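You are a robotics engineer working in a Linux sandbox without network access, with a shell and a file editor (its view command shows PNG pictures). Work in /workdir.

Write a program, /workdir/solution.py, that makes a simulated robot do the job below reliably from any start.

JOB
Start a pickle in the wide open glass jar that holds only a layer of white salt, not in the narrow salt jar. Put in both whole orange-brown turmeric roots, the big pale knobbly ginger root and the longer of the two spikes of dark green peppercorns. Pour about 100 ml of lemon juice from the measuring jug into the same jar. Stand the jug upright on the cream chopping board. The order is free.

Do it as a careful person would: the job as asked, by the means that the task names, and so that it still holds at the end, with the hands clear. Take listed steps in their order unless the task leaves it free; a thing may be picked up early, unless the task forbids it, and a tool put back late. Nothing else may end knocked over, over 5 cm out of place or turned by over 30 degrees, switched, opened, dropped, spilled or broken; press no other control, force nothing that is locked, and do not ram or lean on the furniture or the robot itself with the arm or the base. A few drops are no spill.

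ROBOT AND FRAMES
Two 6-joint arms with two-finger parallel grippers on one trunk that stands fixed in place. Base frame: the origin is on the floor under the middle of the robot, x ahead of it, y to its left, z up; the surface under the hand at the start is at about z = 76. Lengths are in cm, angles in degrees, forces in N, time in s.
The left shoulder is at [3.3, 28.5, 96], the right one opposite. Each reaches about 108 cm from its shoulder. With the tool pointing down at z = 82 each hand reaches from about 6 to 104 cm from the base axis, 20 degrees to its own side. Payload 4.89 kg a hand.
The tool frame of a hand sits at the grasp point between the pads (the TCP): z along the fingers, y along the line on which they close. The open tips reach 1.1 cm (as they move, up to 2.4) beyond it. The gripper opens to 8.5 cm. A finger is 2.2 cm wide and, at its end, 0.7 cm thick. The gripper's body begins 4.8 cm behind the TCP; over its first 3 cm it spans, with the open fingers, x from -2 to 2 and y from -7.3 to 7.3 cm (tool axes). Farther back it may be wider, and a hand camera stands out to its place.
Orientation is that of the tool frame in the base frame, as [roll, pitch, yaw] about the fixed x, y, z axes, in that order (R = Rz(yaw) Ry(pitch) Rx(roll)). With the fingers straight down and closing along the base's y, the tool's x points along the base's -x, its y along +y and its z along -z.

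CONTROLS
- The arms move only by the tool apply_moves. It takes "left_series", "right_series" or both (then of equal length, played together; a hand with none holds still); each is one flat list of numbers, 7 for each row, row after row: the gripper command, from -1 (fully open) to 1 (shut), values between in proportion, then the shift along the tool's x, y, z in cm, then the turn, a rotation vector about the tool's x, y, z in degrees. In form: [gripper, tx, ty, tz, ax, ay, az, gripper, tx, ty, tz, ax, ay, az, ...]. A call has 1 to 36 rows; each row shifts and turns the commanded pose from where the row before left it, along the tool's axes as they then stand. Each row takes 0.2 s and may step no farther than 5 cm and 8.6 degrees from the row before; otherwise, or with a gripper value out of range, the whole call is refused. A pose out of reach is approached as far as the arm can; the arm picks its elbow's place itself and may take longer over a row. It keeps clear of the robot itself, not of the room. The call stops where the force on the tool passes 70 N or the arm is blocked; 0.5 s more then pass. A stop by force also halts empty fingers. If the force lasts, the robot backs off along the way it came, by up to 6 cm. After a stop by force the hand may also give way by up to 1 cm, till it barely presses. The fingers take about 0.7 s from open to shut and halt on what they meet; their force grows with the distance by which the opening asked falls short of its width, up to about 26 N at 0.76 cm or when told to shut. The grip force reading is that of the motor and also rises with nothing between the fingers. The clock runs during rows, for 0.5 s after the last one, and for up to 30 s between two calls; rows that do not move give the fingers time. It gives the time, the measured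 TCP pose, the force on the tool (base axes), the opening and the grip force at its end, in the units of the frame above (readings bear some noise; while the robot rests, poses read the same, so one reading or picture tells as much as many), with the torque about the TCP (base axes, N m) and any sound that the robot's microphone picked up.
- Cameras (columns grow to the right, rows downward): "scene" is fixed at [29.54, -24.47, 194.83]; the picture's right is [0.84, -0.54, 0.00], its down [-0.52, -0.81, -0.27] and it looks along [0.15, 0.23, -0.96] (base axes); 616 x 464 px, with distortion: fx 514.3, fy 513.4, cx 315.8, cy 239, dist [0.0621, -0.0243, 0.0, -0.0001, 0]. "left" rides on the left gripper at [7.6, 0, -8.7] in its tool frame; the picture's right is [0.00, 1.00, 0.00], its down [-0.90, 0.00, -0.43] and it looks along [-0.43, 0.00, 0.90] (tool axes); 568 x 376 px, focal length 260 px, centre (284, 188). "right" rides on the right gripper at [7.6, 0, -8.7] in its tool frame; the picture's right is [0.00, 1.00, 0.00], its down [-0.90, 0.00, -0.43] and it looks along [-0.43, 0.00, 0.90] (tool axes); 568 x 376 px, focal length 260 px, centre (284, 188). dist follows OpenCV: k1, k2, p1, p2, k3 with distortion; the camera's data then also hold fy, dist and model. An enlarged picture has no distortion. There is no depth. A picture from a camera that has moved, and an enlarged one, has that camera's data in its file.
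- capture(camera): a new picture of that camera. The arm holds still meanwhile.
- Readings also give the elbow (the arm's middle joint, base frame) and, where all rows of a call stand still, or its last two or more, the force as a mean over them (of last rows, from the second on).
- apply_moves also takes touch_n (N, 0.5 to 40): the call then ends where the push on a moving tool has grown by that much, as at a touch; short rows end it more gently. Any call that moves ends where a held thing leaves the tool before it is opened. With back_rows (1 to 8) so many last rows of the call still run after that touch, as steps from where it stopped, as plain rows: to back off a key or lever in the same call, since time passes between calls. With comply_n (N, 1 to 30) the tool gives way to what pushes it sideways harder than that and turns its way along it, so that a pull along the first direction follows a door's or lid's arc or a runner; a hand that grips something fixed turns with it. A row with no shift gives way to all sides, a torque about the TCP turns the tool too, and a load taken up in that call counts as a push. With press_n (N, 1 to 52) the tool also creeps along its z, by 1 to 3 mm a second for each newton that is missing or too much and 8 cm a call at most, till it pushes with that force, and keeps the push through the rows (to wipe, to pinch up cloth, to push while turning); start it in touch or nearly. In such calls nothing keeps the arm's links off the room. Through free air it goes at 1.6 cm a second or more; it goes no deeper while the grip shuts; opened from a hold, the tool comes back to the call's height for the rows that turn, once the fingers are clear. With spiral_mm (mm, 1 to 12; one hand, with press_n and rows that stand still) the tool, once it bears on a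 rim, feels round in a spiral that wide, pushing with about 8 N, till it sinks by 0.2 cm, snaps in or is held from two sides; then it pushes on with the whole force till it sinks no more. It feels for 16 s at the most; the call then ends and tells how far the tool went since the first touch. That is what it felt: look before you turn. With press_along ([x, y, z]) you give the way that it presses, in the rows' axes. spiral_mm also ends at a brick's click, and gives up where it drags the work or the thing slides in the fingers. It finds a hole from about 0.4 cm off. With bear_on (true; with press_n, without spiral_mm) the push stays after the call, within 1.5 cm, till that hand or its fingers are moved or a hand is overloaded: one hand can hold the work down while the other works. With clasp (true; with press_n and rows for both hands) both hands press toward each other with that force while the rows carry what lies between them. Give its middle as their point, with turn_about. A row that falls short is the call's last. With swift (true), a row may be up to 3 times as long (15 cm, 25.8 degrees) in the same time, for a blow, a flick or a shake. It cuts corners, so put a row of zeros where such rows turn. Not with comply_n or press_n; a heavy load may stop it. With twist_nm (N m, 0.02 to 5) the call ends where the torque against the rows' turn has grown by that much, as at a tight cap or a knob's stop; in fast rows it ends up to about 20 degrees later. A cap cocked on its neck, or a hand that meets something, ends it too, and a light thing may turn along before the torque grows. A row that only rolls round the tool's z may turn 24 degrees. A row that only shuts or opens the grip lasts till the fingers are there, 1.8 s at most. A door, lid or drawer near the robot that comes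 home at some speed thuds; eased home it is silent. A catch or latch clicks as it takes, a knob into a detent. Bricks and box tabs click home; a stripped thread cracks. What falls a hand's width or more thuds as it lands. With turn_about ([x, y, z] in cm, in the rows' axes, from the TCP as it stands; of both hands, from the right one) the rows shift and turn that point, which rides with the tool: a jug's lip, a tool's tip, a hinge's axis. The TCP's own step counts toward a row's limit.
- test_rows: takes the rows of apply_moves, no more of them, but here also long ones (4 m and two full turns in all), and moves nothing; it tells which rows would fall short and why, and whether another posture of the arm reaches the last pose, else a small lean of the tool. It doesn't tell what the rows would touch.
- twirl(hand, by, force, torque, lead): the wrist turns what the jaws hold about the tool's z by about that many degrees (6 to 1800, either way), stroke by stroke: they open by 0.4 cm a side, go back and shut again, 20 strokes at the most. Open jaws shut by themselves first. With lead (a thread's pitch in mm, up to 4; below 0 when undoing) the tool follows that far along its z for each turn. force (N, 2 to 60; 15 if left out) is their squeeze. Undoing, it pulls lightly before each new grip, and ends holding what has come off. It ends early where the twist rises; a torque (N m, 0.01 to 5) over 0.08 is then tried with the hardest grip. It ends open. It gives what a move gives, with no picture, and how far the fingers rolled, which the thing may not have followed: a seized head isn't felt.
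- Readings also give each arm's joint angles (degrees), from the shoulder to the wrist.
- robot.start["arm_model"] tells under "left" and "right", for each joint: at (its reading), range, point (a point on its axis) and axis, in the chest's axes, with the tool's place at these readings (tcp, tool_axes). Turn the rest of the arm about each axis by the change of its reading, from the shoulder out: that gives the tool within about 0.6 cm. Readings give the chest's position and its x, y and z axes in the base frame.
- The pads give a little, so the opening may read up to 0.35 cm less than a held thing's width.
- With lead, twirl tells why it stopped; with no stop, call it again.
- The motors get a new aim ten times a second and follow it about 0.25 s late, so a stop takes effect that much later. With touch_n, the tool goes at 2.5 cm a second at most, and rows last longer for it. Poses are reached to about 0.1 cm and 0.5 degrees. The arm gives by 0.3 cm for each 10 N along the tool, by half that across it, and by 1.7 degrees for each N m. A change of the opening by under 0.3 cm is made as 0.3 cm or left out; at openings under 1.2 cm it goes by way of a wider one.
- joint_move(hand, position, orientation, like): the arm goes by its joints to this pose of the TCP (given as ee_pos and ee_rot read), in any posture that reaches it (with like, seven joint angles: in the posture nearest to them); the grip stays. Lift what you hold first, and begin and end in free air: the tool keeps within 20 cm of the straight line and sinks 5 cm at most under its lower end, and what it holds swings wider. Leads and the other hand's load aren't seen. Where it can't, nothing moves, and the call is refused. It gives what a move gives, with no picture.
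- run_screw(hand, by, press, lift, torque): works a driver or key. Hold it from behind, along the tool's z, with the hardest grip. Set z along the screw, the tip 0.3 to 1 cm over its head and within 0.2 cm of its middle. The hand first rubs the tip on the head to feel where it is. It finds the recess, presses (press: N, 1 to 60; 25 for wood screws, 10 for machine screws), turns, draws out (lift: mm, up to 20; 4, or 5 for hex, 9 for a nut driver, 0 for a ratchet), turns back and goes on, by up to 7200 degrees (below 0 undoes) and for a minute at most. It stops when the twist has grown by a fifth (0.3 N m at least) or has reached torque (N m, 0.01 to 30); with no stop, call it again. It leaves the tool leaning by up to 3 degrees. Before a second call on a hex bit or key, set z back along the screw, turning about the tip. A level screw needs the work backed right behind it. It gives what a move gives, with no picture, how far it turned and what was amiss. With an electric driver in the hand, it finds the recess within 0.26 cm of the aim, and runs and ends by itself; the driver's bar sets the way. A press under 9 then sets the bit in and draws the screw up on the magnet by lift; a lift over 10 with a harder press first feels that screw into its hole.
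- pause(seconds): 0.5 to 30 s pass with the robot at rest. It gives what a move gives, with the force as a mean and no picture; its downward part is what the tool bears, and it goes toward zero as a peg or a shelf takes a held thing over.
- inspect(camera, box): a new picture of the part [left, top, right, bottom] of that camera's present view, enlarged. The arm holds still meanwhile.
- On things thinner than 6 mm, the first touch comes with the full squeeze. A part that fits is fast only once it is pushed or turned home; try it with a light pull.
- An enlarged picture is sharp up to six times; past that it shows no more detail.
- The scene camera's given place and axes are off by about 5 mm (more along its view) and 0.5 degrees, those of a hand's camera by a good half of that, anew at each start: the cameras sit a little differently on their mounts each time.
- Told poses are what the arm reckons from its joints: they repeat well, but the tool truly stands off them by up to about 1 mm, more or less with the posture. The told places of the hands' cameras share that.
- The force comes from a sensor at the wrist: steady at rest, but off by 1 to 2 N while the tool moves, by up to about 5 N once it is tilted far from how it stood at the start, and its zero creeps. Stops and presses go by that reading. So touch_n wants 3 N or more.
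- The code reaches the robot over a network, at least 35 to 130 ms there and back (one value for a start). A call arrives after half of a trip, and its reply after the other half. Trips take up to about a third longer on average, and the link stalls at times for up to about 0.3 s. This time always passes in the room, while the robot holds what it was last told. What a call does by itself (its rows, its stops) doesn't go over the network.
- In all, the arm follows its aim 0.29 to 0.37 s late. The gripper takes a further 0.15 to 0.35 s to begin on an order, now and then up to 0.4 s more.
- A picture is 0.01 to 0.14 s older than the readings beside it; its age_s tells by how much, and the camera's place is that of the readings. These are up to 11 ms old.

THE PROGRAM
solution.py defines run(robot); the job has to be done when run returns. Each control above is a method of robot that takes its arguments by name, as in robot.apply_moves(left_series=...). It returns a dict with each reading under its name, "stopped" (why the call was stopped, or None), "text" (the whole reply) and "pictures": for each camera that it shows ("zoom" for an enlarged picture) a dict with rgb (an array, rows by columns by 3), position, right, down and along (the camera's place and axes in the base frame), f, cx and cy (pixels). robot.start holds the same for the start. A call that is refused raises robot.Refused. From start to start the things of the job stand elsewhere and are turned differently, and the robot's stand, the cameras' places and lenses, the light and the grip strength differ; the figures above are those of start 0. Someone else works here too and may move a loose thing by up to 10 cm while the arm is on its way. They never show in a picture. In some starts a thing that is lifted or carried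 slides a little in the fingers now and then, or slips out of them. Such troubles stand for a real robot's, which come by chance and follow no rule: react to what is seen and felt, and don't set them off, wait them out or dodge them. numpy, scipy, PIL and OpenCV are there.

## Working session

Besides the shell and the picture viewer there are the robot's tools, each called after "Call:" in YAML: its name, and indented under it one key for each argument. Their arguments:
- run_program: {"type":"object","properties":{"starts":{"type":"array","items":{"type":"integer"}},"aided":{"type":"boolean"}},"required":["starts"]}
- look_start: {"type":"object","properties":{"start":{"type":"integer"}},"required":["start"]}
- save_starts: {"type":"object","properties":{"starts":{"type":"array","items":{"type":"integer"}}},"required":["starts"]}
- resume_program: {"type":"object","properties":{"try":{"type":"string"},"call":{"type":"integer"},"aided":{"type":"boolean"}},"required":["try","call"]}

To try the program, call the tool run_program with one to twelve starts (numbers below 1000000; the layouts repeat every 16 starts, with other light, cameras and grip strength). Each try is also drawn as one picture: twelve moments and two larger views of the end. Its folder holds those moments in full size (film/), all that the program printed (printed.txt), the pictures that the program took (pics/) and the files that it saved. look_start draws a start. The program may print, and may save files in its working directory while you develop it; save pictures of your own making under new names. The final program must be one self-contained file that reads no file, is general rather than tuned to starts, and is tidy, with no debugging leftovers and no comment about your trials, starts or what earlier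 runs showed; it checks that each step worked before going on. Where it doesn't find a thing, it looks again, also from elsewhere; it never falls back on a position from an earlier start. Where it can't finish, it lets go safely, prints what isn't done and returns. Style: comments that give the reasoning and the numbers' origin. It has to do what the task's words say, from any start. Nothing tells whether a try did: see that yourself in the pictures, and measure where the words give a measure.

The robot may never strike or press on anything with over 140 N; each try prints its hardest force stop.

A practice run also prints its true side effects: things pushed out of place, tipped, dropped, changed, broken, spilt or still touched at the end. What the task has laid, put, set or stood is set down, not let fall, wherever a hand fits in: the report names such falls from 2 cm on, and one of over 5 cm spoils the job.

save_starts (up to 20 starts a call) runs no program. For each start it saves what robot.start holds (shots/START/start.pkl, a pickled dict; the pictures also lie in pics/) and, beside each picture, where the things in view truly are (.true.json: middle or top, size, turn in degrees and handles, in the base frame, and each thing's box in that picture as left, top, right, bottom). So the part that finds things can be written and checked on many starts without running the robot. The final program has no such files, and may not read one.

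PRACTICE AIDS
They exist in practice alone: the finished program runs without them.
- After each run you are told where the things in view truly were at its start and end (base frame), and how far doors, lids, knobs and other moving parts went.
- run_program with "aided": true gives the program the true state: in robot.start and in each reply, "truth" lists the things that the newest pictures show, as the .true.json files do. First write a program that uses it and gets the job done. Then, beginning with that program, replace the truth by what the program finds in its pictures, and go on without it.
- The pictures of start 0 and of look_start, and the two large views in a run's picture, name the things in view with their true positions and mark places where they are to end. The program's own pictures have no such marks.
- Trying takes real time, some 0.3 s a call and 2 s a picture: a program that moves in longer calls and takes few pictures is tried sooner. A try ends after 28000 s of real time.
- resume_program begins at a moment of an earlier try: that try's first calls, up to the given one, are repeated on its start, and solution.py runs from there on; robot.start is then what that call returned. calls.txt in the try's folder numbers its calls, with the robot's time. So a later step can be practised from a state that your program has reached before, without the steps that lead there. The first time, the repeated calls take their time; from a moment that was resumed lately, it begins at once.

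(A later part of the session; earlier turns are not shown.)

```bash
cd /workdir && cat dev/p3_vis.py
```

```text
# ------------------------------------------------------------------------------ seeing

YELLOW, RED, LIGHT = 0, 1, 2


class View:
    """A picture as three tints: log G/B (yellow), log R/G (red) and log G (light).

    The tints count from white. The cloth's red checks serve as the reference, which takes
    out the light and the camera's colour cast: they are 0.42 redder than white, 0.04 less
    yellow and 0.65 darker. What is out of sight or behind the fingers reads NaN.
    """

    def __init__(self, picture, hidden=()):
        self.camera = picture
        self.position = np.asarray(picture["position"], float)
        self.rgb = picture["rgb"].astype(np.float32)
        red, green, blue = cv2.split(np.log(cv2.GaussianBlur(self.rgb, (0, 0), 0.7) + 4))
        self.tints = np.dstack([green - blue, red - green, green])
        pinkness = red - 2 * green + blue
        checks = (pinkness > 0.27) & (pinkness < 0.8) & (green > 3.2)
        if checks.mean() > 0.01:
            self.tints -= np.median(self.tints[checks], axis=0) - np.float32([-0.04, 0.42, -0.65])
        blind = np.zeros(green.shape, np.uint8)
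        for points in hidden:
            cv2.fillConvexPoly(blind, cv2.convexHull(self.pixels(points).astype(np.int32)), 1)
        self.tints[blind > 0] = np.nan

    def pixels(self, points):
        camera, offset = self.camera, points - self.position
        depth = np.maximum(offset @ camera["along"], 0.5)
        x, y = offset @ camera["right"] / depth, offset @ camera["down"] / depth
        if camera.get("dist") is not None:
            k1, k2, p1, p2, k3 = camera["dist"]
            r2 = np.minimum(x * x + y * y, 1.5)
            k = 1 + r2 * (k1 + r2 * (k2 + r2 * k3))
            x, y = (x * k + 2 * p1 * x * y + p2 * (r2 + 2 * x * x),
                    y * k + 2 * p2 * x * y + p1 * (r2 + 2 * y * y))
        return np.stack([camera["f"] * x + camera["cx"],
                         camera.get("fy", camera["f"]) * y + camera["cy"]], -1)

    def sample(self, points):
        """The tints at a two-dimensional array of points."""
        where = (self.pixels(points) - 0.5).astype(np.float32)
        return cv2.remap(self.tints, where, None, cv2.INTER_LINEAR, borderValue=(np.nan,) * 3)

    def slide(self, xy, z_from, z_to):
        """Where the line of sight through a point passes another height."""
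        eye = self.position
        return eye[:2] + (xy - eye[:2]) * (eye[2] - z_to) / (eye[2] - z_from)


class Chart:
    """A view redrawn as seen from straight above, true to scale at one height."""

    def __init__(self, view, z, centre, half, cell):
        steps = np.arange(-half, half + cell / 2, cell)
        self.xy = np.stack(np.meshgrid(steps, steps, indexing="ij"), -1) + centre[:2]
        self.cell = cell
        self.yellow, self.red, self.light = cv2.split(view.sample(at_height(self.xy, z)))
        self.seen = np.isfinite(self.light)
        self.checks = (self.red - self.yellow > 0.27) & (self.red - self.yellow < 0.8)

    def disc(self, diameter):
        size = 2 * max(round(diameter / self.cell / 2), 1) + 1
        return cv2.getStructuringElement(cv2.MORPH_ELLIPSE, (size, size))

    def morph(self, mask, operation, diameter):
        return cv2.morphologyEx(mask.astype(np.uint8), operation, self.disc(diameter)) > 0

    def dip(self, values, width):
        """How far values lie under their surroundings, in patches up to a width."""
        values = np.where(self.seen, values, np.float32(-9))
        return cv2.morphologyEx(values, cv2.MORPH_BLACKHAT, self.disc(width)) * self.seen

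    def blobs(self, mask, smallest, largest):
        """The connected patches of a mask whose area in cm^2 lies in a range."""
        count, labels, stats, _ = cv2.connectedComponentsWithStats(mask.astype(np.uint8))
        return [labels == i for i in range(1, count)
                if smallest < stats[i, cv2.CC_STAT_AREA] * self.cell ** 2 < largest]

    def halo(self, blob, width):
        return self.morph(blob, cv2.MORPH_DILATE, 2 * width) & ~blob


@dataclass
class Board:
    centre: np.ndarray
    yaw: float

    def covers(self, xy, margin=0.0):
        local = (xy - self.centre) @ heading(np.array([self.yaw, self.yaw + 90])).T
        return np.all(np.abs(local) < np.array(BOARD_SIZE) / 2 + margin, axis=-1)


@dataclass
class Solid:
    """A root or the spike, lying: its area as seen from above and what it lies on."""
    kind: str
    points: np.ndarray
    thick: np.ndarray       # which of the points belong to the body, not to a thin shoot
    floor: float
    neighbours: np.ndarray  # points of the roots close by

    @property
    def centre(self):
        return self.points.mean(0)


def find_board(view, centre, half):
    """Match a pale rectangle with cloth round it. Hidden parts count neither way, and what
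    they leave open is settled in favour of the place given."""
    chart = Chart(view, BOARD_TOP, centre, half + 17, 0.25)
    pale = (chart.red < 0.1) & (chart.red > -0.2) & (chart.light > -0.8) & (chart.yellow < 0.36)
    pale &= (chart.yellow > 0.07) | chart.morph(pale, cv2.MORPH_OPEN, 6.0)
    vote = pale.astype(np.float32) - chart.checks
    steps = np.arange(-17, 17.1, chart.cell)
    grid = np.stack(np.meshgrid(steps, steps, indexing="ij"), -1)

    def match(yaw):
        board = Board(np.zeros(2), yaw)
        inside, out_to = board.covers(grid), board.covers(grid, 1.5)
        score = cv2.filter2D(vote, -1, (2.0 * inside - out_to) / inside.sum(),
                             borderType=cv2.BORDER_CONSTANT)
        score -= 0.02 * apart(chart.xy, centre) / half
        return score.max(), yaw, np.argmax(score)

    rough = max(map(match, range(0, 180, 6)))[1]
    score, yaw, index = max(map(match, range(rough - 4, rough + 5)))
    return Board(chart.xy.reshape(-1, 2)[index], yaw) if score > 0.4 else None


# Area in cm^2 and length in cm. The short spike is 4 cm long, the wanted one 9 cm.
SOLID_SIZE = {"turmeric": (3.5, 14, 3.5, 7.5), "spike": (3.5, 17, 6.3, 12),
              "ginger": (22, 58, 8.5, 14)}


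def coloured(chart, kind, on_board):
    """Where a chart has the colour of a kind. The board is as yellow as ginger, but greener."""
    yellow, red, light = chart.yellow, chart.red, chart.light
    if kind == "turmeric":
        mask = (yellow > 0.33) & (red > 0.17)
    elif kind == "spike":
        mask = (chart.dip(light - yellow, 2.6) > 0.5) & (red < 0.14) & (yellow > 0.08)
    else:
        mask = (yellow > 0.11) & (yellow < 0.45) & (red < 0.2) & (~on_board | (red > 0.06))
    return chart.morph(chart.morph(mask, cv2.MORPH_CLOSE, 0.4), cv2.MORPH_OPEN, 0.4)


def find_solids(view, kind, centre, half, board):
    """The things of a kind that lie on the cloth or the board, nearest to centre first."""
    height = TABLE + THICKNESS[kind] / 2
    chart = Chart(view, height, centre, half + 6, 0.08 if half < 30 else 0.2)
    on_board = board.covers(view.slide(chart.xy, height, BOARD_TOP), 0.3)
    mask = coloured(chart, kind, on_board)
    roots = coloured(chart, "turmeric", on_board) | coloured(chart, "ginger", on_board)
    roots = chart.morph(roots, cv2.MORPH_OPEN, 0.8)
    smallest, largest, shortest, longest = SOLID_SIZE[kind]
    found = []
    for blob in chart.blobs(mask, smallest, largest):
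        points = chart.xy[blob]
        length = 2 * cv2.minEnclosingCircle(points.astype(np.float32))[1]
        # Pickles, slices in dishes and the floor have like colours, but no cloth round them.
        around = chart.halo(blob, 2.0)
        on_table = np.mean((chart.checks | on_board)[around]) > 0.3
        if shortest < length < longest and on_table and chart.seen[chart.halo(blob, 0.3)].all():
            floor = BOARD_TOP if np.mean(on_board[blob]) > 0.4 else TABLE
            thick = chart.morph(blob, cv2.MORPH_OPEN, 0.65 * THICKNESS[kind])[blob]
            neighbours = chart.xy[roots & chart.halo(chart.morph(blob, cv2.MORPH_DILATE, 0.6), 3.5)]
            points = view.slide(points, height, height + floor - TABLE)
            found.append(Solid(kind, points, thick, floor, neighbours[::4]))
    return sorted(found, key=lambda solid: apart(solid.centre, centre))


def newly_in_jar(before, after, kind, jar):
    """The area in cm^2 on the jar's floor that has taken on a kind's colour."""
    charts = [Chart(view, TABLE + 2.5, jar, 9, 0.08) for view in (before, after)]
    old, new = (coloured(chart, kind, np.False_) for chart in charts)
    return np.sum(new & ~old & (apart(charts[0].xy, jar) < JAR_RADIUS + 0.5)) * 0.08 ** 2


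def find_juice(view, centre, half):
    """Rough places of the jug, from the pale yellow disc in it (lemons are far yellower)."""
    chart = Chart(view, TABLE + 5, centre, half + 6, 0.25)
    mask = (chart.yellow > 0.3) & (chart.yellow < 0.65) & (chart.red < 0.15) & (chart.light > -0.6)
    blobs = chart.blobs(chart.morph(mask, cv2.MORPH_OPEN, 3.0), 20, 110)
    return [chart.xy[blob].mean(0) for blob in sorted(blobs, key=np.sum, reverse=True)]


def find_salt(view, centre, half, board):
    """Rough places of jars with salt, the widest white patch first."""
    chart = Chart(view, TABLE + 1, centre, half + 6, 0.25)
    white = (np.abs(chart.red) < 0.09) & (np.abs(chart.yellow) < 0.08) & (chart.light > -0.6)
    white &= ~board.covers(chart.xy, 1.0)
    solid = chart.morph(chart.morph(white, cv2.MORPH_CLOSE, 0.6), cv2.MORPH_OPEN, 4.0)
    blobs = [blob for blob in chart.blobs(solid, 20, 120)
             if np.mean(chart.checks[chart.halo(blob, 3.0)]) > 0.15]
    return [chart.xy[blob].mean(0) for blob in sorted(blobs, key=np.sum, reverse=True)]


def find_salt_jars(view, centre, board):
    """Those close to a place, as cylinders to keep off. Salt is grainy, a white lid is not."""
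    return [(*place, 5.0, TABLE + 12.5) for place in find_salt(view, centre, 12, board)
            if np.nanstd(Chart(view, TABLE + 1, place, 1.5, 0.08).light) > 0.1]


def find_pickle_jars(view, centre, half):
    """Tall bystanders, by their orange lid or yellow filling, as cylinders to keep off."""
    chart = Chart(view, TABLE + 11, centre, half + 10, 0.25)
    mask = chart.morph(chart.morph(chart.yellow > 0.7, cv2.MORPH_CLOSE, 1.0), cv2.MORPH_OPEN, 3.0)
    cylinders = []
    for blob in chart.blobs(mask, 25, 400):
        middle, radius = cv2.minEnclosingCircle(chart.xy[blob].astype(np.float32))
        cylinders.append((*middle, radius + 1.0, TABLE + (21 if radius > 5.5 else 15)))
    return cylinders
```

```bash
cd /workdir && cat dev/p4_glass.py
```

```text
# ---------------------------------------------------------------------- seeing the glass
# Glass hardly shows, but a rim is a thin dark line, clearest in the red channel, in which
# the cloth's pattern is faint.

JAR_RING, JUG_RING = 5.1, 4.68      # radii of those lines
AROUND = np.arange(-180, 180, 4.0)
OUTWARD = at_height(heading(AROUND), 0.0)


def jug_outline(angle):
    """The radius of the jug's rim by the angle from its spout."""
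    return JUG_RING * (1 + 0.205 * np.exp(-(wrap(angle) / 17.5) ** 2))


def juice_radius(level):
    """The jug's inside is a cone; this one agrees with all five marks on its side."""
    return 3.88 + 0.052 * level


def juice_volume(level):
    return np.pi * (juice_radius(level) ** 3 - juice_radius(JUG_FLOOR) ** 3) / (3 * 0.052)


def jug_axes(spout, tilt=0.0):
    """The jug's own axes: x toward the spout, z up along it."""
    return Rotation.from_euler("yz", [tilt, spout], degrees=True).as_matrix()


@dataclass
class Jug:
    foot: np.ndarray        # the middle of its underside
    axes: np.ndarray
    level: float = None     # of the juice, if measured

    def at(self, points):
        return self.foot + np.asarray(points) @ self.axes.T


def line_votes(chart):
    return np.minimum(chart.dip(chart.red + chart.light, 0.6) / 0.3, 1)


def find_ring(view, z, radius, near, half):
    """The middle of a dark ring at a height, or None. A part of it may be hidden.

    Votes just inside and outside the ring count against it, so grainy salt scores nothing.
    """
    chart = Chart(view, z, near, half + radius + 1, 0.07)
    steps = np.arange(-round((radius + 0.8) / chart.cell), round((radius + 0.8) / chart.cell) + 1)
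    off = np.abs(np.hypot(*np.meshgrid(steps, steps)) * chart.cell - radius)
    ring, beside = (band / band.sum() for band in (off < 0.12, (off > 0.3) & (off < 0.6)))
    score = cv2.filter2D(line_votes(chart), -1, ring - beside, borderType=cv2.BORDER_CONSTANT)
    in_sight = cv2.filter2D(np.float32(chart.seen), -1, ring, borderType=cv2.BORDER_CONSTANT)
    score *= (apart(chart.xy, near) < half) / np.maximum(in_sight, 0.6)
    best = np.unravel_index(np.argmax(score), score.shape)
    return chart.xy[best] if score[best] > 0.15 else None


def trace(view, points, outward, reach, edge=False):
    """Search across a curve for a dark line or, with edge, for where the yellow ends.

    Returns the points found and how clear each is (0 where the search is out of sight).
    """
    steps = np.arange(-reach - 0.3, reach + 0.3, 0.02)
    across = points[:, None] + steps[:, None] * outward[:, None]
    tints = cv2.blur(view.sample(across), (3, 1))
    if edge:
        response = (tints[:, 10:-20] - tints[:, 20:-10])[..., YELLOW]
    else:
        red = cv2.blur(tints[..., RED] + tints[..., LIGHT], (7, 1))
        response = np.minimum(red[:, :-30], red[:, 30:]) - red[:, 15:-15]
    response = np.nan_to_num(response)
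    return across[np.arange(len(points)), response.argmax(1) + 15], response.max(1)


def find_jar(view, near, half):
    """The wide jar's rim as (x, y, radius), or None. No other rim here is as wide and high.
    The radius is left free: a camera that sits too high or too low makes it seem to differ."""
    best, most = None, 0.4 * len(AROUND)
    for radius in JAR_RING + np.array([0, -0.15, 0.15]):
        centre = find_ring(view, JAR_RIM, radius, near, half)
        if centre is None:
            continue
        ring = np.append(centre, radius)
        for reach in (0.3, 0.15):
            curve = at_height(ring[:2], JAR_RIM) + ring[2] * OUTWARD
            points, clear = trace(view, curve, OUTWARD, reach)
            fit = least_squares(lambda p: np.append(apart(points[clear > 0.08], p) - p[2], p[2] - radius),
                                ring, loss="cauchy", f_scale=0.05)
            ring = fit.x
        on_ring = np.sum(np.abs(fit.fun) < 0.08)
        NOTE('find_jar',on_ring,fit.x)
        if on_ring > most:
            best, most = ring, on_ring
    return best


def camera_error(looks):
    """How far a hand's camera sits off its told place, in the tool frame.

    Each look is (tool axes, told place, rim as found). From whichever side, the rim is
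    truly in one place and of its known size. The mount is good to about 0.5 cm.
    """
    def misfit(p):
        off = [0.1 * p[:3]]
        for axes, told, ring in looks:
            eye = told + axes @ p[:3]
            scale = (eye[2] - JAR_RIM) / (told[2] - JAR_RIM)
            off += [eye[:2] + scale * (ring[:2] - told[:2]) - p[3:], [2 * (scale * ring[2] - JAR_RING)]]
        return np.concatenate(off)

    return least_squares(misfit, [0, 0, 0, *looks[0][2][:2]]).x[:3]


def find_jug(view, near, half, floor):
    """The standing jug, or None. Its spout is where the rim leaves the ring, and opposite
    to that the handle's bend shows as a dark patch 7.6 cm from the axis."""
    centre = find_ring(view, floor + JUG_RIM, JUG_RING, near, half)
    if centre is None:
        return None
    chart = Chart(view, floor + JUG_RIM, centre, 10, 0.07)
    votes = cv2.GaussianBlur(line_votes(chart), (0, 0), 1.5)
    shifts = np.array(list(product(np.arange(-0.3, 0.35, 0.1), repeat=2)))
    bend = np.array([[-7.6, y, JUG_RIM - 1.3] for y in np.linspace(-0.8, 0.8, 8)])
    model = np.concatenate([jug_outline(AROUND)[:, None] * OUTWARD + JUG_RIM * UP, bend])

    def match(spout):
        points = Jug(at_height(centre, floor), jug_axes(spout)).at(model)
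        seen_at = view.slide(points[:, :2], points[:, 2:], floor + JUG_RIM) + shifts[:, None]
        cells = np.round((seen_at - chart.xy[0, 0]) / chart.cell).astype(int)
        scores = votes[tuple(np.clip(cells, 0, len(votes) - 1).T)].sum(0)
        return scores.max(), spout, np.argmax(scores)

    _, spout, shift = max(map(match, AROUND))
    return measure_jug(view, Jug(at_height(centre + shifts[shift], floor), jug_axes(spout)))


def measure_jug(view, guess):
    """Fit a standing jug's place, turn and filling to its rim and the juice's edge, or None.

    Only the part of the edge that is seen through the mouth counts, as the wall bends the
    light. The unknowns are the jug's shift, its turn and the juice's level.
    """
    def moved(p):
        return Jug(guess.foot + p[:3], jug_axes(p[3]) @ guess.axes, p[4])

    def from_axis(jug, points, level):
        """Where the points are seen at a level of the jug, in its own frame."""
        seen_at = view.slide(points[:, :2], points[:, 2:], jug.foot[2] + level)
        return (seen_at - jug.foot[:2]) @ jug.axes[:2, :2]

    def trace_juice(jug, level, reach):
        ring = jug.at(level * UP) + juice_radius(level) * OUTWARD
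        points, clear = trace(view, ring, OUTWARD, reach, edge=True)
        return points, clear * (apart(from_axis(jug, ring, JUG_RIM), [0, 0]) < JUG_RING - 0.5)

    def misfit(p, rim, edge):
        rim, edge = from_axis(moved(p), rim, JUG_RIM), from_axis(moved(p), edge, p[4])
        off = np.concatenate([apart(rim, [0, 0]) - jug_outline(bearing(rim.T)),
                              apart(edge, [0, 0]) - juice_radius(p[4])])
        return np.append(np.arctan(off / 0.1), p[:4] / [2, 2, 0.3, 20])     # strays count little

    p = np.zeros(5)
    p[4] = max(np.arange(0.6, 10.6, 0.2), key=lambda level: trace_juice(guess, level, 0.1)[1].sum())
    for reach in (0.4, 0.4, 0.2):
        jug = moved(p)
        outline = jug.at(jug_outline(AROUND)[:, None] * OUTWARD + JUG_RIM * UP)
        rim, rim_clear = trace(view, outline, OUTWARD @ jug.axes.T, reach)
        edge, edge_clear = trace_juice(jug, p[4], reach)
        rim, edge = rim[rim_clear > 0.15], edge[edge_clear > 0.12]
        fit = least_squares(misfit, p, args=(rim, edge))
        p = fit.x
    close = np.abs(fit.fun[:-4]) < 0.7
    NOTE('measure_jug',len(rim),close[:len(rim)].sum(),len(edge),close[len(rim):].sum(),p,juice_volume(p[4]),rim=rim,edge=edge)
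    if close[:len(rim)].sum() < 25 or close[len(rim):].sum() < 10:
        return None
    return moved(p * [1, 1, 0, 1, 1])       # a change in height is the camera's error
```

```bash
cd /workdir && cat dev/p5_plan.py dev/p6_arms.py
```

```text
# ---------------------------------------------------------------------------- planning

JAR_LOOK = 13.0     # from the rim: as near as shows the whole jar

def look_pose(hand, point, yaw, distance):
    """The tool pointing at a point from a distance: the camera then has it over the fingers."""
    poses = leaning_out(hand, make_pose(point, point[2], yaw))
    poses[:, :3] -= distance * axes_of(poses)[:, :, 2]
    return first_in_reach(hand, poses)


def jar_look(hand, jar, yaw):
    return look_pose(hand, at_height(jar, JAR_RIM), yaw, JAR_LOOK)


def pinches(solid):
    """Ways to pinch a lying thing from above, as (cost, place, yaw, width), the best first.

    The pads should meet it opposite each other, across its body: pressed between thin tips
    it pops out. Its width should change little just beside them. Long things are taken by
    an end, so that they can hang. The open fingers should not come down on a neighbour.
    """
    pad, beside, overhang, found = 22, 4, 6, []          # in strips of 1 mm
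    for yaw in range(-180, 180, 10):
        frame = heading(np.array([yaw, yaw + 90]))
        ahead, across = ((solid.points - solid.centre) @ frame.T).T
        others = (solid.neighbours - solid.centre) @ frame.T
        strip = np.round((ahead - ahead.min()) * 10).astype(int) + beside + overhang
        sides = np.full((4, strip.max() + beside + 1), -9.0)
        for row, (sign, part) in enumerate(product((1, -1), (slice(None), solid.thick))):
            np.maximum.at(sides[row], strip[part], sign * across[part])
        for first in range(beside, sides.shape[1] - pad - beside + 1, 2):
            under = sides[:, first:first + pad]
            left, body_left, right, body_right = under.max(1)
            width, body = left + right, body_left + body_right
            if width > 6 or body < 0:
                continue
            tail = (first - beside - overhang) / 10
            middle = ahead.min() + tail + pad / 20
            a, b = (np.flatnonzero(side > side.max() - 0.12) for side in under[::2])
            skew = max(a[0] - b[-1], b[0] - a[-1], 0) / 10 / width
            wider = sides[::2, first - beside:first + pad + beside].max(1).sum() - width
            cost = 3 * skew + 2 * wider + 0.6 * body + 1.8 * min(width - body, 1.2)
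            if solid.kind == "turmeric":
                cost += 1.3 * (width + abs(middle))     # beside its shoot, not across it
            else:
                # What sticks out behind the pads could catch on them as the thing is let go.
                cost += 0.6 * abs(tail - (1.0 if solid.kind == "spike" else 0.0))
                cost += 0.7 * max(np.ptp(across) - 2.0, 0)
            place = [middle, (left - right) / 2]
            cost += 10 * np.any(np.all(np.abs(others - place) < [1.5, width / 2 + 3.2], axis=1))
            found.append((cost, solid.centre + place @ frame, yaw, width))
    return sorted(found, key=lambda pinch: pinch[0])


@dataclass
class Load:
    """What a hand holds: its points in the tool frame and the width between the pads."""
    points: np.ndarray
    width: float

    def with_hand(self, opened=0.0):
        return np.concatenate([hand_points(self.width + opened), self.points])


LET_GO = 1.6    # opening added to drop a thing; more would keep the knuckles out of the jar


def lowerings(load):
    """Ways to lower a load into the jar, as (cost, lean, TCP from the rim's middle at yaw 0).

    The ginger and the spike are as long as the mouth is wide, so the hand leans back till
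    they hang. Only the fingers fit in; they go as deep as 0.8 cm of room to the glass allows.
    """
    shifts = np.array(list(product(np.arange(-6, 2.1, 0.4), np.arange(-3, 3.1, 0.4))))
    found = []
    for lean in (0, 15, 30, 45, 60, 70):
        pose = make_pose((0, 0), 0, 0, (-lean, 0))
        thing, hand = to_base(pose, load.points), to_base(pose, hand_points(load.width + LET_GO))
        play = JAR_MOUTH - apart(thing, -shifts[:, None]).max(1)
        radius = apart(hand, -shifts[:, None])
        over_glass = (radius > JAR_MOUTH - 0.8) & (radius < JAR_RADIUS + 1.0)
        height = np.where(over_glass, 0.8 - hand[:, 2], -np.inf).max(1)
        height = np.maximum(height, TABLE + 5 - JAR_RIM - thing[:, 2].min())   # over the rest
        cost = 3 * np.maximum(1.9 - play, 0) + 0.3 * (height + thing[:, 2].min()) + 0.005 * lean
        best = np.argmin(cost)
        if play[best] > 0.5:
            found.append((cost[best], lean, np.append(shifts[best], height[best])))
    return sorted(found, key=lambda way: way[0])


def lowering_poses(load, jar, lean, offset, yaw):
    """The pose with the load 3 cm over the rim, and the one at which it is let go."""
    place = jar + offset[:2] @ heading(np.array([yaw, yaw + 90]))
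    low = make_pose(place, JAR_RIM + offset[2], yaw, -lean * heading(yaw))
    return raised(low, JAR_RIM + 3 - to_base(low, load.with_hand())[:, 2].min()), low


def plan_lowering(hand, load, jar, obstacles):
    """The best (cost, lean, offset, yaw) that the arm reaches with room to spare, or None."""
    found = []
    for (cost, lean, offset), yaw in product(lowerings(load), range(-180, 180, 15)):
        poses = np.array([jar_look(hand, jar, yaw), *lowering_poses(load, jar, lean, offset, yaw)])
        spare = slack(hand, *poses)
        if spare > 2 and room(hand, poses, load.with_hand(), obstacles).min() > 2.5:
            found.append((cost + 0.06 * max(20 - spare, 0), lean, offset, yaw))
    return min(found, key=lambda way: way[0], default=None)


@dataclass
class Pick:
    hand: str
    hover: np.ndarray
    grasp: np.ndarray
    opening: float
    load: Load


def plan_picks(solid, ways, poses_now, obstacles):
    """Picks by some pinches that are within reach and free, the best first. Staying near where
    a hand is counts a little, so that a second look does not upset the choice without need."""
    outline = cv2.convexHull(solid.points.astype(np.float32))[:, 0]
    body = np.concatenate([at_height(outline, solid.floor + share * THICKNESS[solid.kind])
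                           for share in (0.2, 0.8)])
    found = []
    for (cost, place, yaw, width), hand, lean in product(ways, HANDS, (0, 20, -25)):
        opening = min(max(width + 3.0, 4.5), 8.5)
        grasp = make_pose(place, 0, yaw, lean * heading(yaw))
        grasp[:3] -= (fingertip(width) - 0.6) * at_height(axes_of(grasp)[:2, 2], 0.0)
        grasp[2] = solid.floor + 0.1 - to_base(grasp, hand_points(min(width, 3.0)))[:, 2].min()
        hover = look_pose(hand, grasp[:3], yaw, 9.0)
        spare = slack(hand, hover, grasp)
        if spare < 1:
            continue
        free = room(hand, np.linspace(hover, grasp, 4), hand_points(opening), obstacles).min()
        now = poses_now[hand]
        cost += (0.03 * max(15 - spare, 0) + 0.4 * max(3.5 - free, 0) + 0.02 * abs(lean)
                 + min(0.05 * apart(now, hover) + 0.01 * abs(wrap(now[5] - yaw)), 0.5))
        if free > 0.8:
            found.append((cost, Pick(hand, hover, grasp, opening, Load(to_tool(grasp, body), width))))
    return [pick for _, pick in sorted(found, key=lambda entry: entry[0])]


JUG_GAP, JUG_OPENING = 3.95, 6.5
ABOVE_HOLD = 7.0        # from there the open fingers are 2.5 cm over the rim
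LIP = np.array([JUG_LIP, 0, JUG_RIM])


def holds(jug):
    """Poses of the hand in the jug's own frame, with the camera on either side.

    Pinched across its handle, the full jug would pivot between the pads. So the hand comes
    from above and clamps the handle's back and the wall behind it, which are 4 cm apart. It
    goes deep, to have pad to spare if the jug slides, but keeps its tips out of the juice.
    The fingers lean with the cone-shaped wall, or the jug would sag by that angle.
    """
    height = max(9.1, jug.level + fingertip(JUG_GAP) + 0.3)
    return [make_pose((-6.25, 0), height, yaw, lean=(3.5, 0)) for yaw in (90, -90)]


def hand_on(jug, hold):
    return pose_from(jug.at(hold[:3]), jug.axes @ axes_of(hold))


def jug_in(pose, hold):
    axes = axes_of(pose) @ axes_of(hold).T
    return Jug(pose[:3] - axes @ hold[:3], axes)


def jug_load(hold):
    rings = [radius * OUTWARD[::6] + z * UP
             for radius, z in ((4.1, 0), (4.35, 4), (4.6, 8), (JUG_RADIUS, JUG_RIM))]
    return Load(to_tool(hold, np.concatenate([*rings, [LIP, [-JUG_HANDLE, 0, 2]]])), JUG_GAP)


def contents(tilt, head):
    """The millilitres in the tilted jug when their surface stands head cm over the lip."""
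    level = np.arange(JUG_FLOOR, JUG_RIM, 0.05)[:, None] + 0.025
    radius, angle = juice_radius(level), np.radians(tilt)
    shore = JUG_LIP + ((level - JUG_RIM) * np.cos(angle) - head) / np.sin(angle)
    wet = np.arccos(np.clip(shore / radius, -1, 1))
    return np.sum(radius ** 2 * (wet - np.sin(2 * wet) / 2), axis=0) * 0.05


def poured_by(tilts, millilitres):
    """What runs out in rows of 0.2 s at some tilts. The spout is a V-notch weir; its
    constant, in ml/s at a head of 1 cm, was gauged against the jug's own marks."""
    heads, left = np.arange(0, 4, 0.1), millilitres
    for tilt in tilts:
        left -= 0.2 * 22.0 * np.interp(left, contents(tilt, heads), heads) ** 2.5
    return millilitres - left


def pour_tilts(millilitres, amount):
    """Tilts, row by row, that pour an amount: from 5 degrees before the juice reaches the
    lip, on to a peak and back.

    The jug sits in the fingers to about a degree, which is worth 11 ml if the flow is left
    to die down. A small amount is therefore a brief dip, in which it is worth half of that.
    """
    steep = np.arange(89.0, 5.0, -1.0)
    dry = np.interp(millilitres, contents(steep, 0.0), steep) - 5
    rows = round(amount / 8)

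    def profile(peak):
        return [*np.linspace(dry, peak, 4 + rows), *[peak] * rows,
                *np.linspace(peak, dry, 4 + rows // 3)]

    peaks = dry + np.arange(5, 35, 1.0)
    return profile(np.interp(amount, [poured_by(profile(peak), millilitres) for peak in peaks], peaks))


def pour_pose(jar, spout, hold, tilt):
    """The jug tilted with its lip over the jar's middle, since a thin stream curls 2 cm back
    and a full one leaps as far ahead. The heights keep its belly 1.5 cm over the rim."""
    above = np.interp(tilt, [0, 20, 35, 45, 55, 65, 80], [14, 13, 8, 5.6, 4.2, 3.2, 2.4])
    axes = jug_axes(spout, tilt)
    return hand_on(Jug(at_height(jar, JAR_RIM + above) - axes @ LIP, axes), hold)


def peek_pose(pose, place):
    """The pose shifted so that the camera looks down on a place, past the jug."""
    return make_pose(place[:2] + 6 * heading(pose[5]), pose[2] + 1, pose[5], pose[3:5])


def jar_peek(jar, spout, hold):
    return peek_pose(pour_pose(jar, spout, hold, 0), jar)


def board_peek(stand, hold):
    pose = raised(hand_on(stand, hold), ABOVE_HOLD)
    return peek_pose(pose, pose)


def plan_pours(hand, hold, jar, last_tilt, obstacles):
    """Headings of the spout from which the whole pour is in reach, as (cost, heading)."""
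    found = []
    for spout in range(-180, 180, 10):
        poses = [pour_pose(jar, spout, hold, tilt) for tilt in np.linspace(0, last_tilt, 9)]
        poses = np.array([jar_peek(jar, spout, hold), *poses])
        joints = solve_arm(hand, poses)[0]
        spare = joint_slack(joints).min()
        if spare > 2 and np.abs(np.diff(joints, axis=0)).max() < 60:
            free = room(hand, poses, jug_load(hold).with_hand(), obstacles).min()
            if free > 2.5:
                found.append((max(25 - spare, 0) + 3 * max(6 - free, 0), spout))
    return sorted(found)


def plan_stands(hand, hold, board, obstacles):
    """Places for the jug on the board's centre line, as (cost, jug), the best first.
    The board's far end has a slot and a red spike on it, so the jug keeps to the middle."""
    outward = heading(board.yaw) * np.sign(heading(board.yaw) @ board.centre)
    carried, found = jug_load(hold).with_hand(JUG_OPENING - JUG_GAP), []
    for shift, spout in product((-3, -4.5, -6, -7.5), range(-180, 180, 15)):
        jug = Jug(at_height(board.centre + shift * outward, BOARD_TOP), jug_axes(spout))
        pose = hand_on(jug, hold)
        poses = np.array([pose, raised(pose, ABOVE_HOLD), board_peek(jug, hold)])
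        spare = slack(hand, *poses)
        if spare > 1 and room(hand, poses, carried, obstacles).min() > 2:
            found.append((max(20 - spare, 0) - 2 * (shift + 3), jug))
    return sorted(found, key=lambda stand: stand[0])


# ------------------------------------------------------------------------------ moving

OPEN = 8.5


class Arms:
    """Sends rows and takes pictures; keeps the commanded pose and opening of each hand."""

    def __init__(self, robot):
        self.robot = robot
        self.reading = robot.start
        self.start_pose = {hand: self.measured(hand) for hand in HANDS}
        self.pose = dict(self.start_pose)
        self.opening = dict.fromkeys(HANDS, OPEN)
        self.camera_shift = {}

    def measured(self, hand):
        axes = Rotation.from_euler("xyz", self.reading[f"{hand}_ee_rot"], degrees=True)
        return pose_from(self.reading[f"{hand}_ee_pos"], axes.as_matrix())

    def gap(self, hand):
        return self.reading[f"{hand}_finger_gap"]

    def wait(self, seconds):
        self.reading = self.robot.pause(seconds=seconds)

    def play(self, hand, poses, **options):
        """One row from each pose to the next. False if the hand stopped or fell short."""
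        axes = axes_of(poses)
        back = np.swapaxes(axes[:-1], 1, 2)
        rows = np.column_stack([
            np.full(len(back), 1 - 2 * self.opening[hand] / OPEN),
            np.einsum("nij,nj->ni", back, np.diff(poses[:, :3], axis=0)),
            Rotation.from_matrix(back @ axes[1:]).as_rotvec(degrees=True)])
        for first in range(0, len(rows), 36):
            series = {f"{hand}_series": rows[first:first + 36].ravel().tolist()}
            self.reading = self.robot.apply_moves(**series, **options)
            aim, there = poses[min(first + 36, len(rows))], self.measured(hand)
            if self.reading["stopped"] or not alike(aim, there, 1.5, 4):
                self.pose[hand] = there
                return False
            self.pose[hand] = aim.copy()
        return True

    def follow(self, hand, route, gently=False):
        """Along waypoints that begin at the hand. Gently, for the juice, is half as fast,
        in legs that each start and end softly within one call."""
        if not gently:
            return self.play(hand, along_path(route, 4.5, 8.0))
        poses = along_path(route, 2.4, 6.0)
        legs = int(np.ceil((len(poses) - 1) / 29))
        cuts = np.linspace(0, len(poses) - 1, legs + 1).round().astype(int)
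        return all(self.play(hand, along_path(poses[a:b + 1], 2.4, 6.0, eased=True))
                   for a, b in zip(cuts, cuts[1:]))

    def line(self, hand, goal, step=2.0, touch=None):
        """Straight to a pose near by; with touch (N), only until the hand meets something."""
        start = self.pose[hand]
        goal = np.append(goal[:5], start[5] + wrap(goal[5] - start[5]))
        options = {"touch_n": touch} if touch else {}
        return self.play(hand, along_path([start, goal], step, 7.0), **options)

    def set_fingers(self, hand, opening):
        """Opening 0 grips with the full force. The second row lets the fingers settle."""
        self.opening[hand] = float(np.clip(opening, 0, OPEN))
        self.play(hand, np.array([self.pose[hand]] * 3))

    def hidden(self, hand, load):
        """Convex pieces that cover the gripper and its load in the hand's own camera."""
        half = self.gap(hand) / 2
        tip = fingertip(2 * half)
        pad = list(product((-1.5, 1.5), (half - 0.3, half + 1.8), (tip + 0.4, tip - 4.2)))
        links = [(x, y, z) for x in (-2.3, 2.3) for y, z in (
            (half - 0.3, tip - 3.8), (half + 3.5, tip - 4.3), (7.6, tip - 9.3), (0.3, -7))]
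        pieces = [np.array(piece) * [1, side, 1] for piece in (pad, links) for side in (-1, 1)]
        pieces.append(np.array(list(product((-2.3, 2.3), (-4, 4), (-4.5, -7)))))
        if load is not None:
            pieces.append(np.concatenate([load.points + 0.6 * d for d in (*np.eye(3), *-np.eye(3))]))
        return [to_base(self.measured(hand), piece) for piece in pieces]

    def scene(self):
        return View(self.robot.capture(camera="scene")["pictures"]["scene"])

    def look(self, hand, load=None, around=None):
        """A view from a hand's camera; with around (points), enlarged till they fill it."""
        self.wait(0.5)      # the picture is older than the readings, so the hand must rest
        pose = self.measured(hand)
        if around is None:
            picture = self.robot.capture(camera=hand)["pictures"][hand]
        else:
            first = self.robot.start["pictures"][hand]
            size = np.array(first["rgb"].shape[1::-1])
            corners = View(first).pixels(to_base(self.start_pose[hand], to_tool(pose, around)))
            span = size * np.clip((np.ptp(corners, axis=0) / size).max(), 1 / 6, 1)
            corner = np.clip((corners.min(0) + corners.max(0) - span) / 2, 0, size - span)
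            box = [int(value) for value in (*corner, *(corner + span))]
            picture = self.robot.inspect(camera=hand, box=box)["pictures"]["zoom"]
        position = picture["position"] + axes_of(pose) @ self.camera_shift.get(hand, np.zeros(3))
        return View({**picture, "position": position}, self.hidden(hand, load))
```

```bash
cd /workdir && sed -n 1,290p dev/p7_job.py
```

```text
# ------------------------------------------------------------------- finding the things

WORK_CENTRE, WORK_HALF = np.array([62.0, -10.0]), 45.0      # what the two hands reach
LOOKOUTS = [(42, 5), (65, 18), (85, 8), (88, -18), (64, -10), (66, -38), (42, -28)]
MOVED = 12.0        # someone may shift a thing by 10 cm; it is looked for this far round


def around(centre, top):
    ring = centre[:2] + 9 * heading(np.arange(0, 360, 30))
    return np.concatenate([at_height(ring, TABLE), at_height(ring, top)])


class Cell:
    """What is known about the table, and the ways of getting about and looking at it."""

    def __init__(self, robot):
        self.arms = Arms(robot)
        self.hand = None            # the one that is not parked
        self.load = None            # what it holds
        self.hold = None            # how it holds the jug, if that is its load
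        self.board = self.jar = self.jug = None
        self.bystanders = []
        self.salt_jars = []         # beside the root or spike that was seen last
        self.hints = {}             # kind -> places where such a thing was last seen

    def obstacles(self, jar=True, jug=True):
        found = list(self.bystanders)
        if jar and self.jar is not None:
            found.append((*self.jar, JAR_RADIUS, JAR_RIM))
        if jug and self.jug is not None and self.hold is None:
            for along, radius in ((0.4, JUG_LIP - 0.4), (2 - JUG_HANDLE, 2.0)):
                x, y, top = self.jug.at([along, 0, JUG_RIM])
                found.append((x, y, radius, top))
        return found

    def route(self, hand, start, goal, load=None):
        juice = self.hold is not None
        # A root that slipped out over the jug could not be fished out again.
        return find_route(hand, start, goal, load.with_hand() if load else hand_points(OPEN),
                          self.obstacles(), juice, self.jug.foot if load and not juice else None)

    def can_visit(self, hand, pose):
        """Whether an empty hand gets to a pose, and from there back to where it is parked."""
        return self.route(hand, self.arms.pose[hand], pose) and self.route(hand, pose, PARKED[hand])

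    def travel(self, hand, goal):
        if self.hand != hand:
            self.park()
        self.hand = hand
        route = self.route(hand, self.arms.pose[hand], goal, self.load)
        if route is None:
            raise Trouble(f"there is no free way for the {hand} arm")
        if not self.arms.follow(hand, route, gently=self.hold is not None):
            raise Trouble(f"the {hand} hand stopped on its way: {self.arms.reading['stopped']}")

    def park(self):
        if self.hand:
            self.travel(self.hand, PARKED[self.hand])
        self.hand = None

    def look_poses(self, hand, point, distance):
        poses = [look_pose(hand, point, yaw, distance) for yaw in range(-180, 180, 20)]
        return [pose for pose in poses if slack(hand, pose) > 3
                and room(hand, pose[None], hand_points(OPEN), self.obstacles()).min() > 2]

    def hover_over(self, place, z, distance):
        """Bring an empty hand over a point, the one at work if it reaches well; or say no."""
        options = [(np.hypot(*pose[3:5]) + 0.05 * abs(wrap(pose[5] - self.arms.pose[hand][5]))
                    + 12 * (hand != self.hand) + 0.1 * apart(place, SHOULDER[hand]), hand, pose)
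                   for hand in HANDS
                   for pose in self.look_poses(hand, at_height(place[:2], z), distance)]
        for _, hand, pose in sorted(options, key=lambda option: option[0]):
            if self.can_visit(hand, pose):
                self.arms.opening[hand] = OPEN
                self.travel(hand, pose)
                return True
        return False

    def behind_glass(self, view, solid):
        """Whether a thing is seen in or through a jar or the jug, where colours mislead."""
        sight = np.linspace(at_height(solid.centre, solid.floor), view.position, 200)
        return any(np.any((apart(sight, [x, y]) < radius) & (sight[:, 2] < top))
                   for x, y, radius, top in self.obstacles())

    def solids(self, view, kind, centre, half):
        return [solid for solid in find_solids(view, kind, centre, half, self.board)
                if not self.behind_glass(view, solid)]

    def guesses(self, view, kind, centre, half):
        """Places where a view from afar suggests a thing of a kind."""
        if kind == "board":
            return [board.centre for board in [find_board(view, centre, half)] if board]
        if kind == "jar":
            return find_salt(view, centre, half, self.board)
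        if kind == "jug":
            return find_juice(view, centre, half)
        places = [solid.centre for solid in self.solids(view, kind, centre, half)]
        if kind == "spike" and half == WORK_HALF:   # too thin for the scene camera to be sure
            places.append(self.board.centre)
        return places

    def leads(self, kind):
        """Where to look: where it was last seen, where a new scene picture suggests it, and
        where a hand's camera does from high over each part of the table."""
        while self.hints.get(kind):
            yield self.hints[kind].pop(0)
        self.park()
        yield from self.guesses(self.arms.scene(), kind, WORK_CENTRE, WORK_HALF)
        for place in np.array(LOOKOUTS, float):
            if self.hover_over(place, TABLE, 32):
                yield from self.guesses(self.arms.look(self.hand), kind, place, 22)

    def search(self, kind):
        """Follow the leads till a close look confirms one."""
        # The looks are from as near as shows the whole thing and its surroundings.
        z, distance = {"jar": (JAR_RIM, JAR_LOOK), "jug": (TABLE + JUG_RIM, 14)}.get(kind, (TABLE, 20))
        for place in self.leads(kind):
            for _ in range(3):
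                found = self.hover_over(place, z, distance) and self.sight(kind, place)
                if not found:
                    break
                thing, seen_at = found
                if kind not in ("jar", "jug") or apart(seen_at, place) < 3:
                    return thing
                place = seen_at     # glass is measured well only from straight above
        raise Trouble(f"the {kind} is nowhere in sight")

    def sight(self, kind, place):
        """From where the hand is: the thing near a place and where it is, or None."""
        hand = self.hand
        if kind == "jar":
            for box in (around(place, JAR_RIM), None):
                self.jar_view = self.arms.look(hand, self.load, box)
                ring = find_jar(self.jar_view, place, MOVED)
                if ring is not None:
                    return ring, ring[:2]
        elif kind == "jug":
            for box in (around(place, TABLE + JUG_RIM), None):
                view = self.arms.look(hand, None, box)
                jug = find_jug(view, place, MOVED, TABLE)
                if jug and self.board.covers(jug.foot[:2]):
                    jug = find_jug(view, jug.foot, 3, BOARD_TOP)
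                if jug:
                    return jug, jug.foot[:2]
        else:
            view = self.arms.look(hand, self.load)
            board = find_board(view, place if kind == "board" else self.board.centre, MOVED)
            if kind == "board":
                return board and (board, board.centre)
            self.board = board or self.board
            for solid in self.solids(view, kind, place, MOVED + 2):
                self.salt_jars = find_salt_jars(view, solid.centre, self.board)
                return solid, solid.centre
        return None

    def align_camera(self, hand):
        """Two looks at the jar, with the wrist turned as far between them as it can be."""
        poses = self.look_poses(hand, at_height(self.jar, JAR_RIM), JAR_LOOK)
        pairs = [(a, b) for a, b in product(poses, poses) if abs(wrap(a[5] - b[5])) > 110]
        looks = []
        for pose in min(pairs, default=(), key=lambda pair: (
                abs(wrap(pair[0][5] - self.arms.pose[hand][5])) - 2 * abs(wrap(pair[0][5] - pair[1][5])))):
            self.travel(hand, pose)
            found = self.sight("jar", self.jar)
            if found:
                looks.append((axes_of(self.arms.measured(hand)), self.jar_view.position, found[0]))
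                self.jar = found[1]
        shift = camera_error(looks) if len(looks) == 2 else None
        DBG(self,'align',hand,shift,[l[2] for l in looks])
        if shift is not None and np.linalg.norm(shift) < 1.2:    # else the jar moved in between
            self.arms.camera_shift[hand] = shift
            self.jar = self.jar + (looks[1][0] @ shift)[:2]

    def survey(self):
        """Find the board, the jar and the jug, and take hints of the rest."""
        for hand in HANDS:
            self.hand = hand
            self.park()
        view = self.arms.scene()
        self.bystanders = find_pickle_jars(view, WORK_CENTRE, WORK_HALF)
        self.board = find_board(view, WORK_CENTRE, WORK_HALF) or self.search("board")
        for kind, last in (("jar", self.jar), ("jug", self.jug and self.jug.foot[:2])):
            self.hints[kind] = [] if last is None else [last]
            self.hints[kind] += self.guesses(view, kind, WORK_CENTRE, WORK_HALF)
        self.jar = self.search("jar")[:2]
        for hand in sorted(HANDS, key=lambda hand: hand != self.hand):
            if hand not in self.arms.camera_shift:
                self.align_camera(hand)
        self.jug = self.search("jug")
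        for kind in THICKNESS:
            seen = self.guesses(view, kind, WORK_CENTRE, WORK_HALF)
            self.hints[kind] = seen + [place for place in self.hints.get(kind, [])
                                       if all(apart(place, other) > 8 for other in seen)]
        DBG(self,'survey',self.jar,self.jug.foot,juice_volume(self.jug.level),self.board,self.hints)


# ----------------------------------------------------------------------------- the job

# A first pour is good to about 10 ml. Juice cannot be taken back, so it aims that much short.
FIRST_ML = 92.0
ENOUGH_ML = 90.0    # a top-up of less than 10 ml would be no more than a dribble


class Job(Cell):
    """The steps. Each raises Trouble if a check fails, and may be begun again after recover."""

    def __init__(self, robot):
        super().__init__(robot)
        self.surveyed = False
        self.taken_from = None      # the pick or the standing jug, to undo it by
        self.full = None            # millilitres in the jug before any were poured
        self.poured = 0.0
        self.has_poured = False

    # ---- roots and spike

    def put_in(self, kind):
        self.take(kind)
        try:
            self.lower_into_jar(kind)
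        except Trouble:
            self.hints[kind].insert(0, self.taken_from.grasp[:2] if self.holding() else
                                    self.arms.pose[self.hand][:2])
            raise

    def holding(self):
        return self.load is not None and self.arms.gap(self.hand) > 0.4

    def choose_pick(self, solid):
        """One of the best pinches; of the poorer ones only if something is in their way."""
        ways, obstacles = pinches(solid), self.obstacles() + self.salt_jars
        for some in (ways[:80], ways[80:600:3]):
            for pick in plan_picks(solid, some, self.arms.pose, obstacles)[:40]:
                way = plan_lowering(pick.hand, pick.load, self.jar, self.obstacles(jar=False))
                if way and self.can_visit(pick.hand, pick.hover) and self.route(
                        pick.hand, pick.hover, jar_look(pick.hand, self.jar, way[3]), pick.load):
                    return pick
        raise Trouble(f"no hand can take the {solid.kind} to the jar")

    def take(self, kind):
        arms, solid = self.arms, self.search(kind)
        self.hints[kind].insert(0, solid.centre)
        for _ in range(5):      # plan anew after each look, till the hand is where it starts
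            pick = self.choose_pick(solid)
            if alike(arms.pose[pick.hand], pick.hover, 2.5, 25):
                break
            arms.opening[pick.hand] = OPEN
            self.travel(pick.hand, pick.hover)
            found = self.sight(kind, solid.centre)
            solid = found[0] if found else self.search(kind)
            self.hints[kind][:int(bool(found))] = [solid.centre]
        else:
            raise Trouble(f"the {kind} is not where it was after each look")
        hand = pick.hand
        DBG(self,'pick',kind,hand,pick.grasp,pick.load.width)
        arms.opening[hand] = pick.opening
        arms.line(hand, pick.hover)
        if not arms.line(hand, pick.grasp, 0.5, touch=5) and arms.pose[hand][2] > pick.grasp[2] + 0.5:
            raise Trouble(f"the fingers met something above the {kind}")
        arms.set_fingers(hand, 0)
        self.load, self.taken_from = pick.load, pick
        self.load.width = arms.gap(hand)
        DBG(self,'gripped',arms.gap(hand))
        # A poor grip shows within the first 2 cm, from where the thing has no far to fall.
        for pose in (raised(pick.grasp, 1.5), pick.hover):
            if not arms.line(hand, pose, 1.5) or not self.holding():
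                raise Trouble(f"the {kind} did not come up with the hand")
        DBG(self,'lifted',arms.gap(hand))
        if kind != "turmeric" and abs(arms.gap(hand) - self.load.width) > 0.5:
            raise Trouble(f"the {kind} turned in the fingers")
        self.load.width = arms.gap(hand)
        self.hints[kind].pop(0)

    def see_jar_again(self):
        """True if the jar is where it was thought to be; either way that is now known."""
        found = self.sight("jar", self.jar)
        if not found:
            raise Trouble("the jar is not in sight")
        before, self.jar = self.jar, found[1]
        return apart(before, self.jar) < 2.0

    def lower_into_jar(self, kind):
        arms, hand, load = self.arms, self.hand, self.load
        for _ in range(3):
            way = plan_lowering(hand, load, self.jar, self.obstacles(jar=False))
            if way is None:
                raise Trouble(f"the {hand} hand does not reach into the jar")
            look = jar_look(hand, self.jar, way[3])
```

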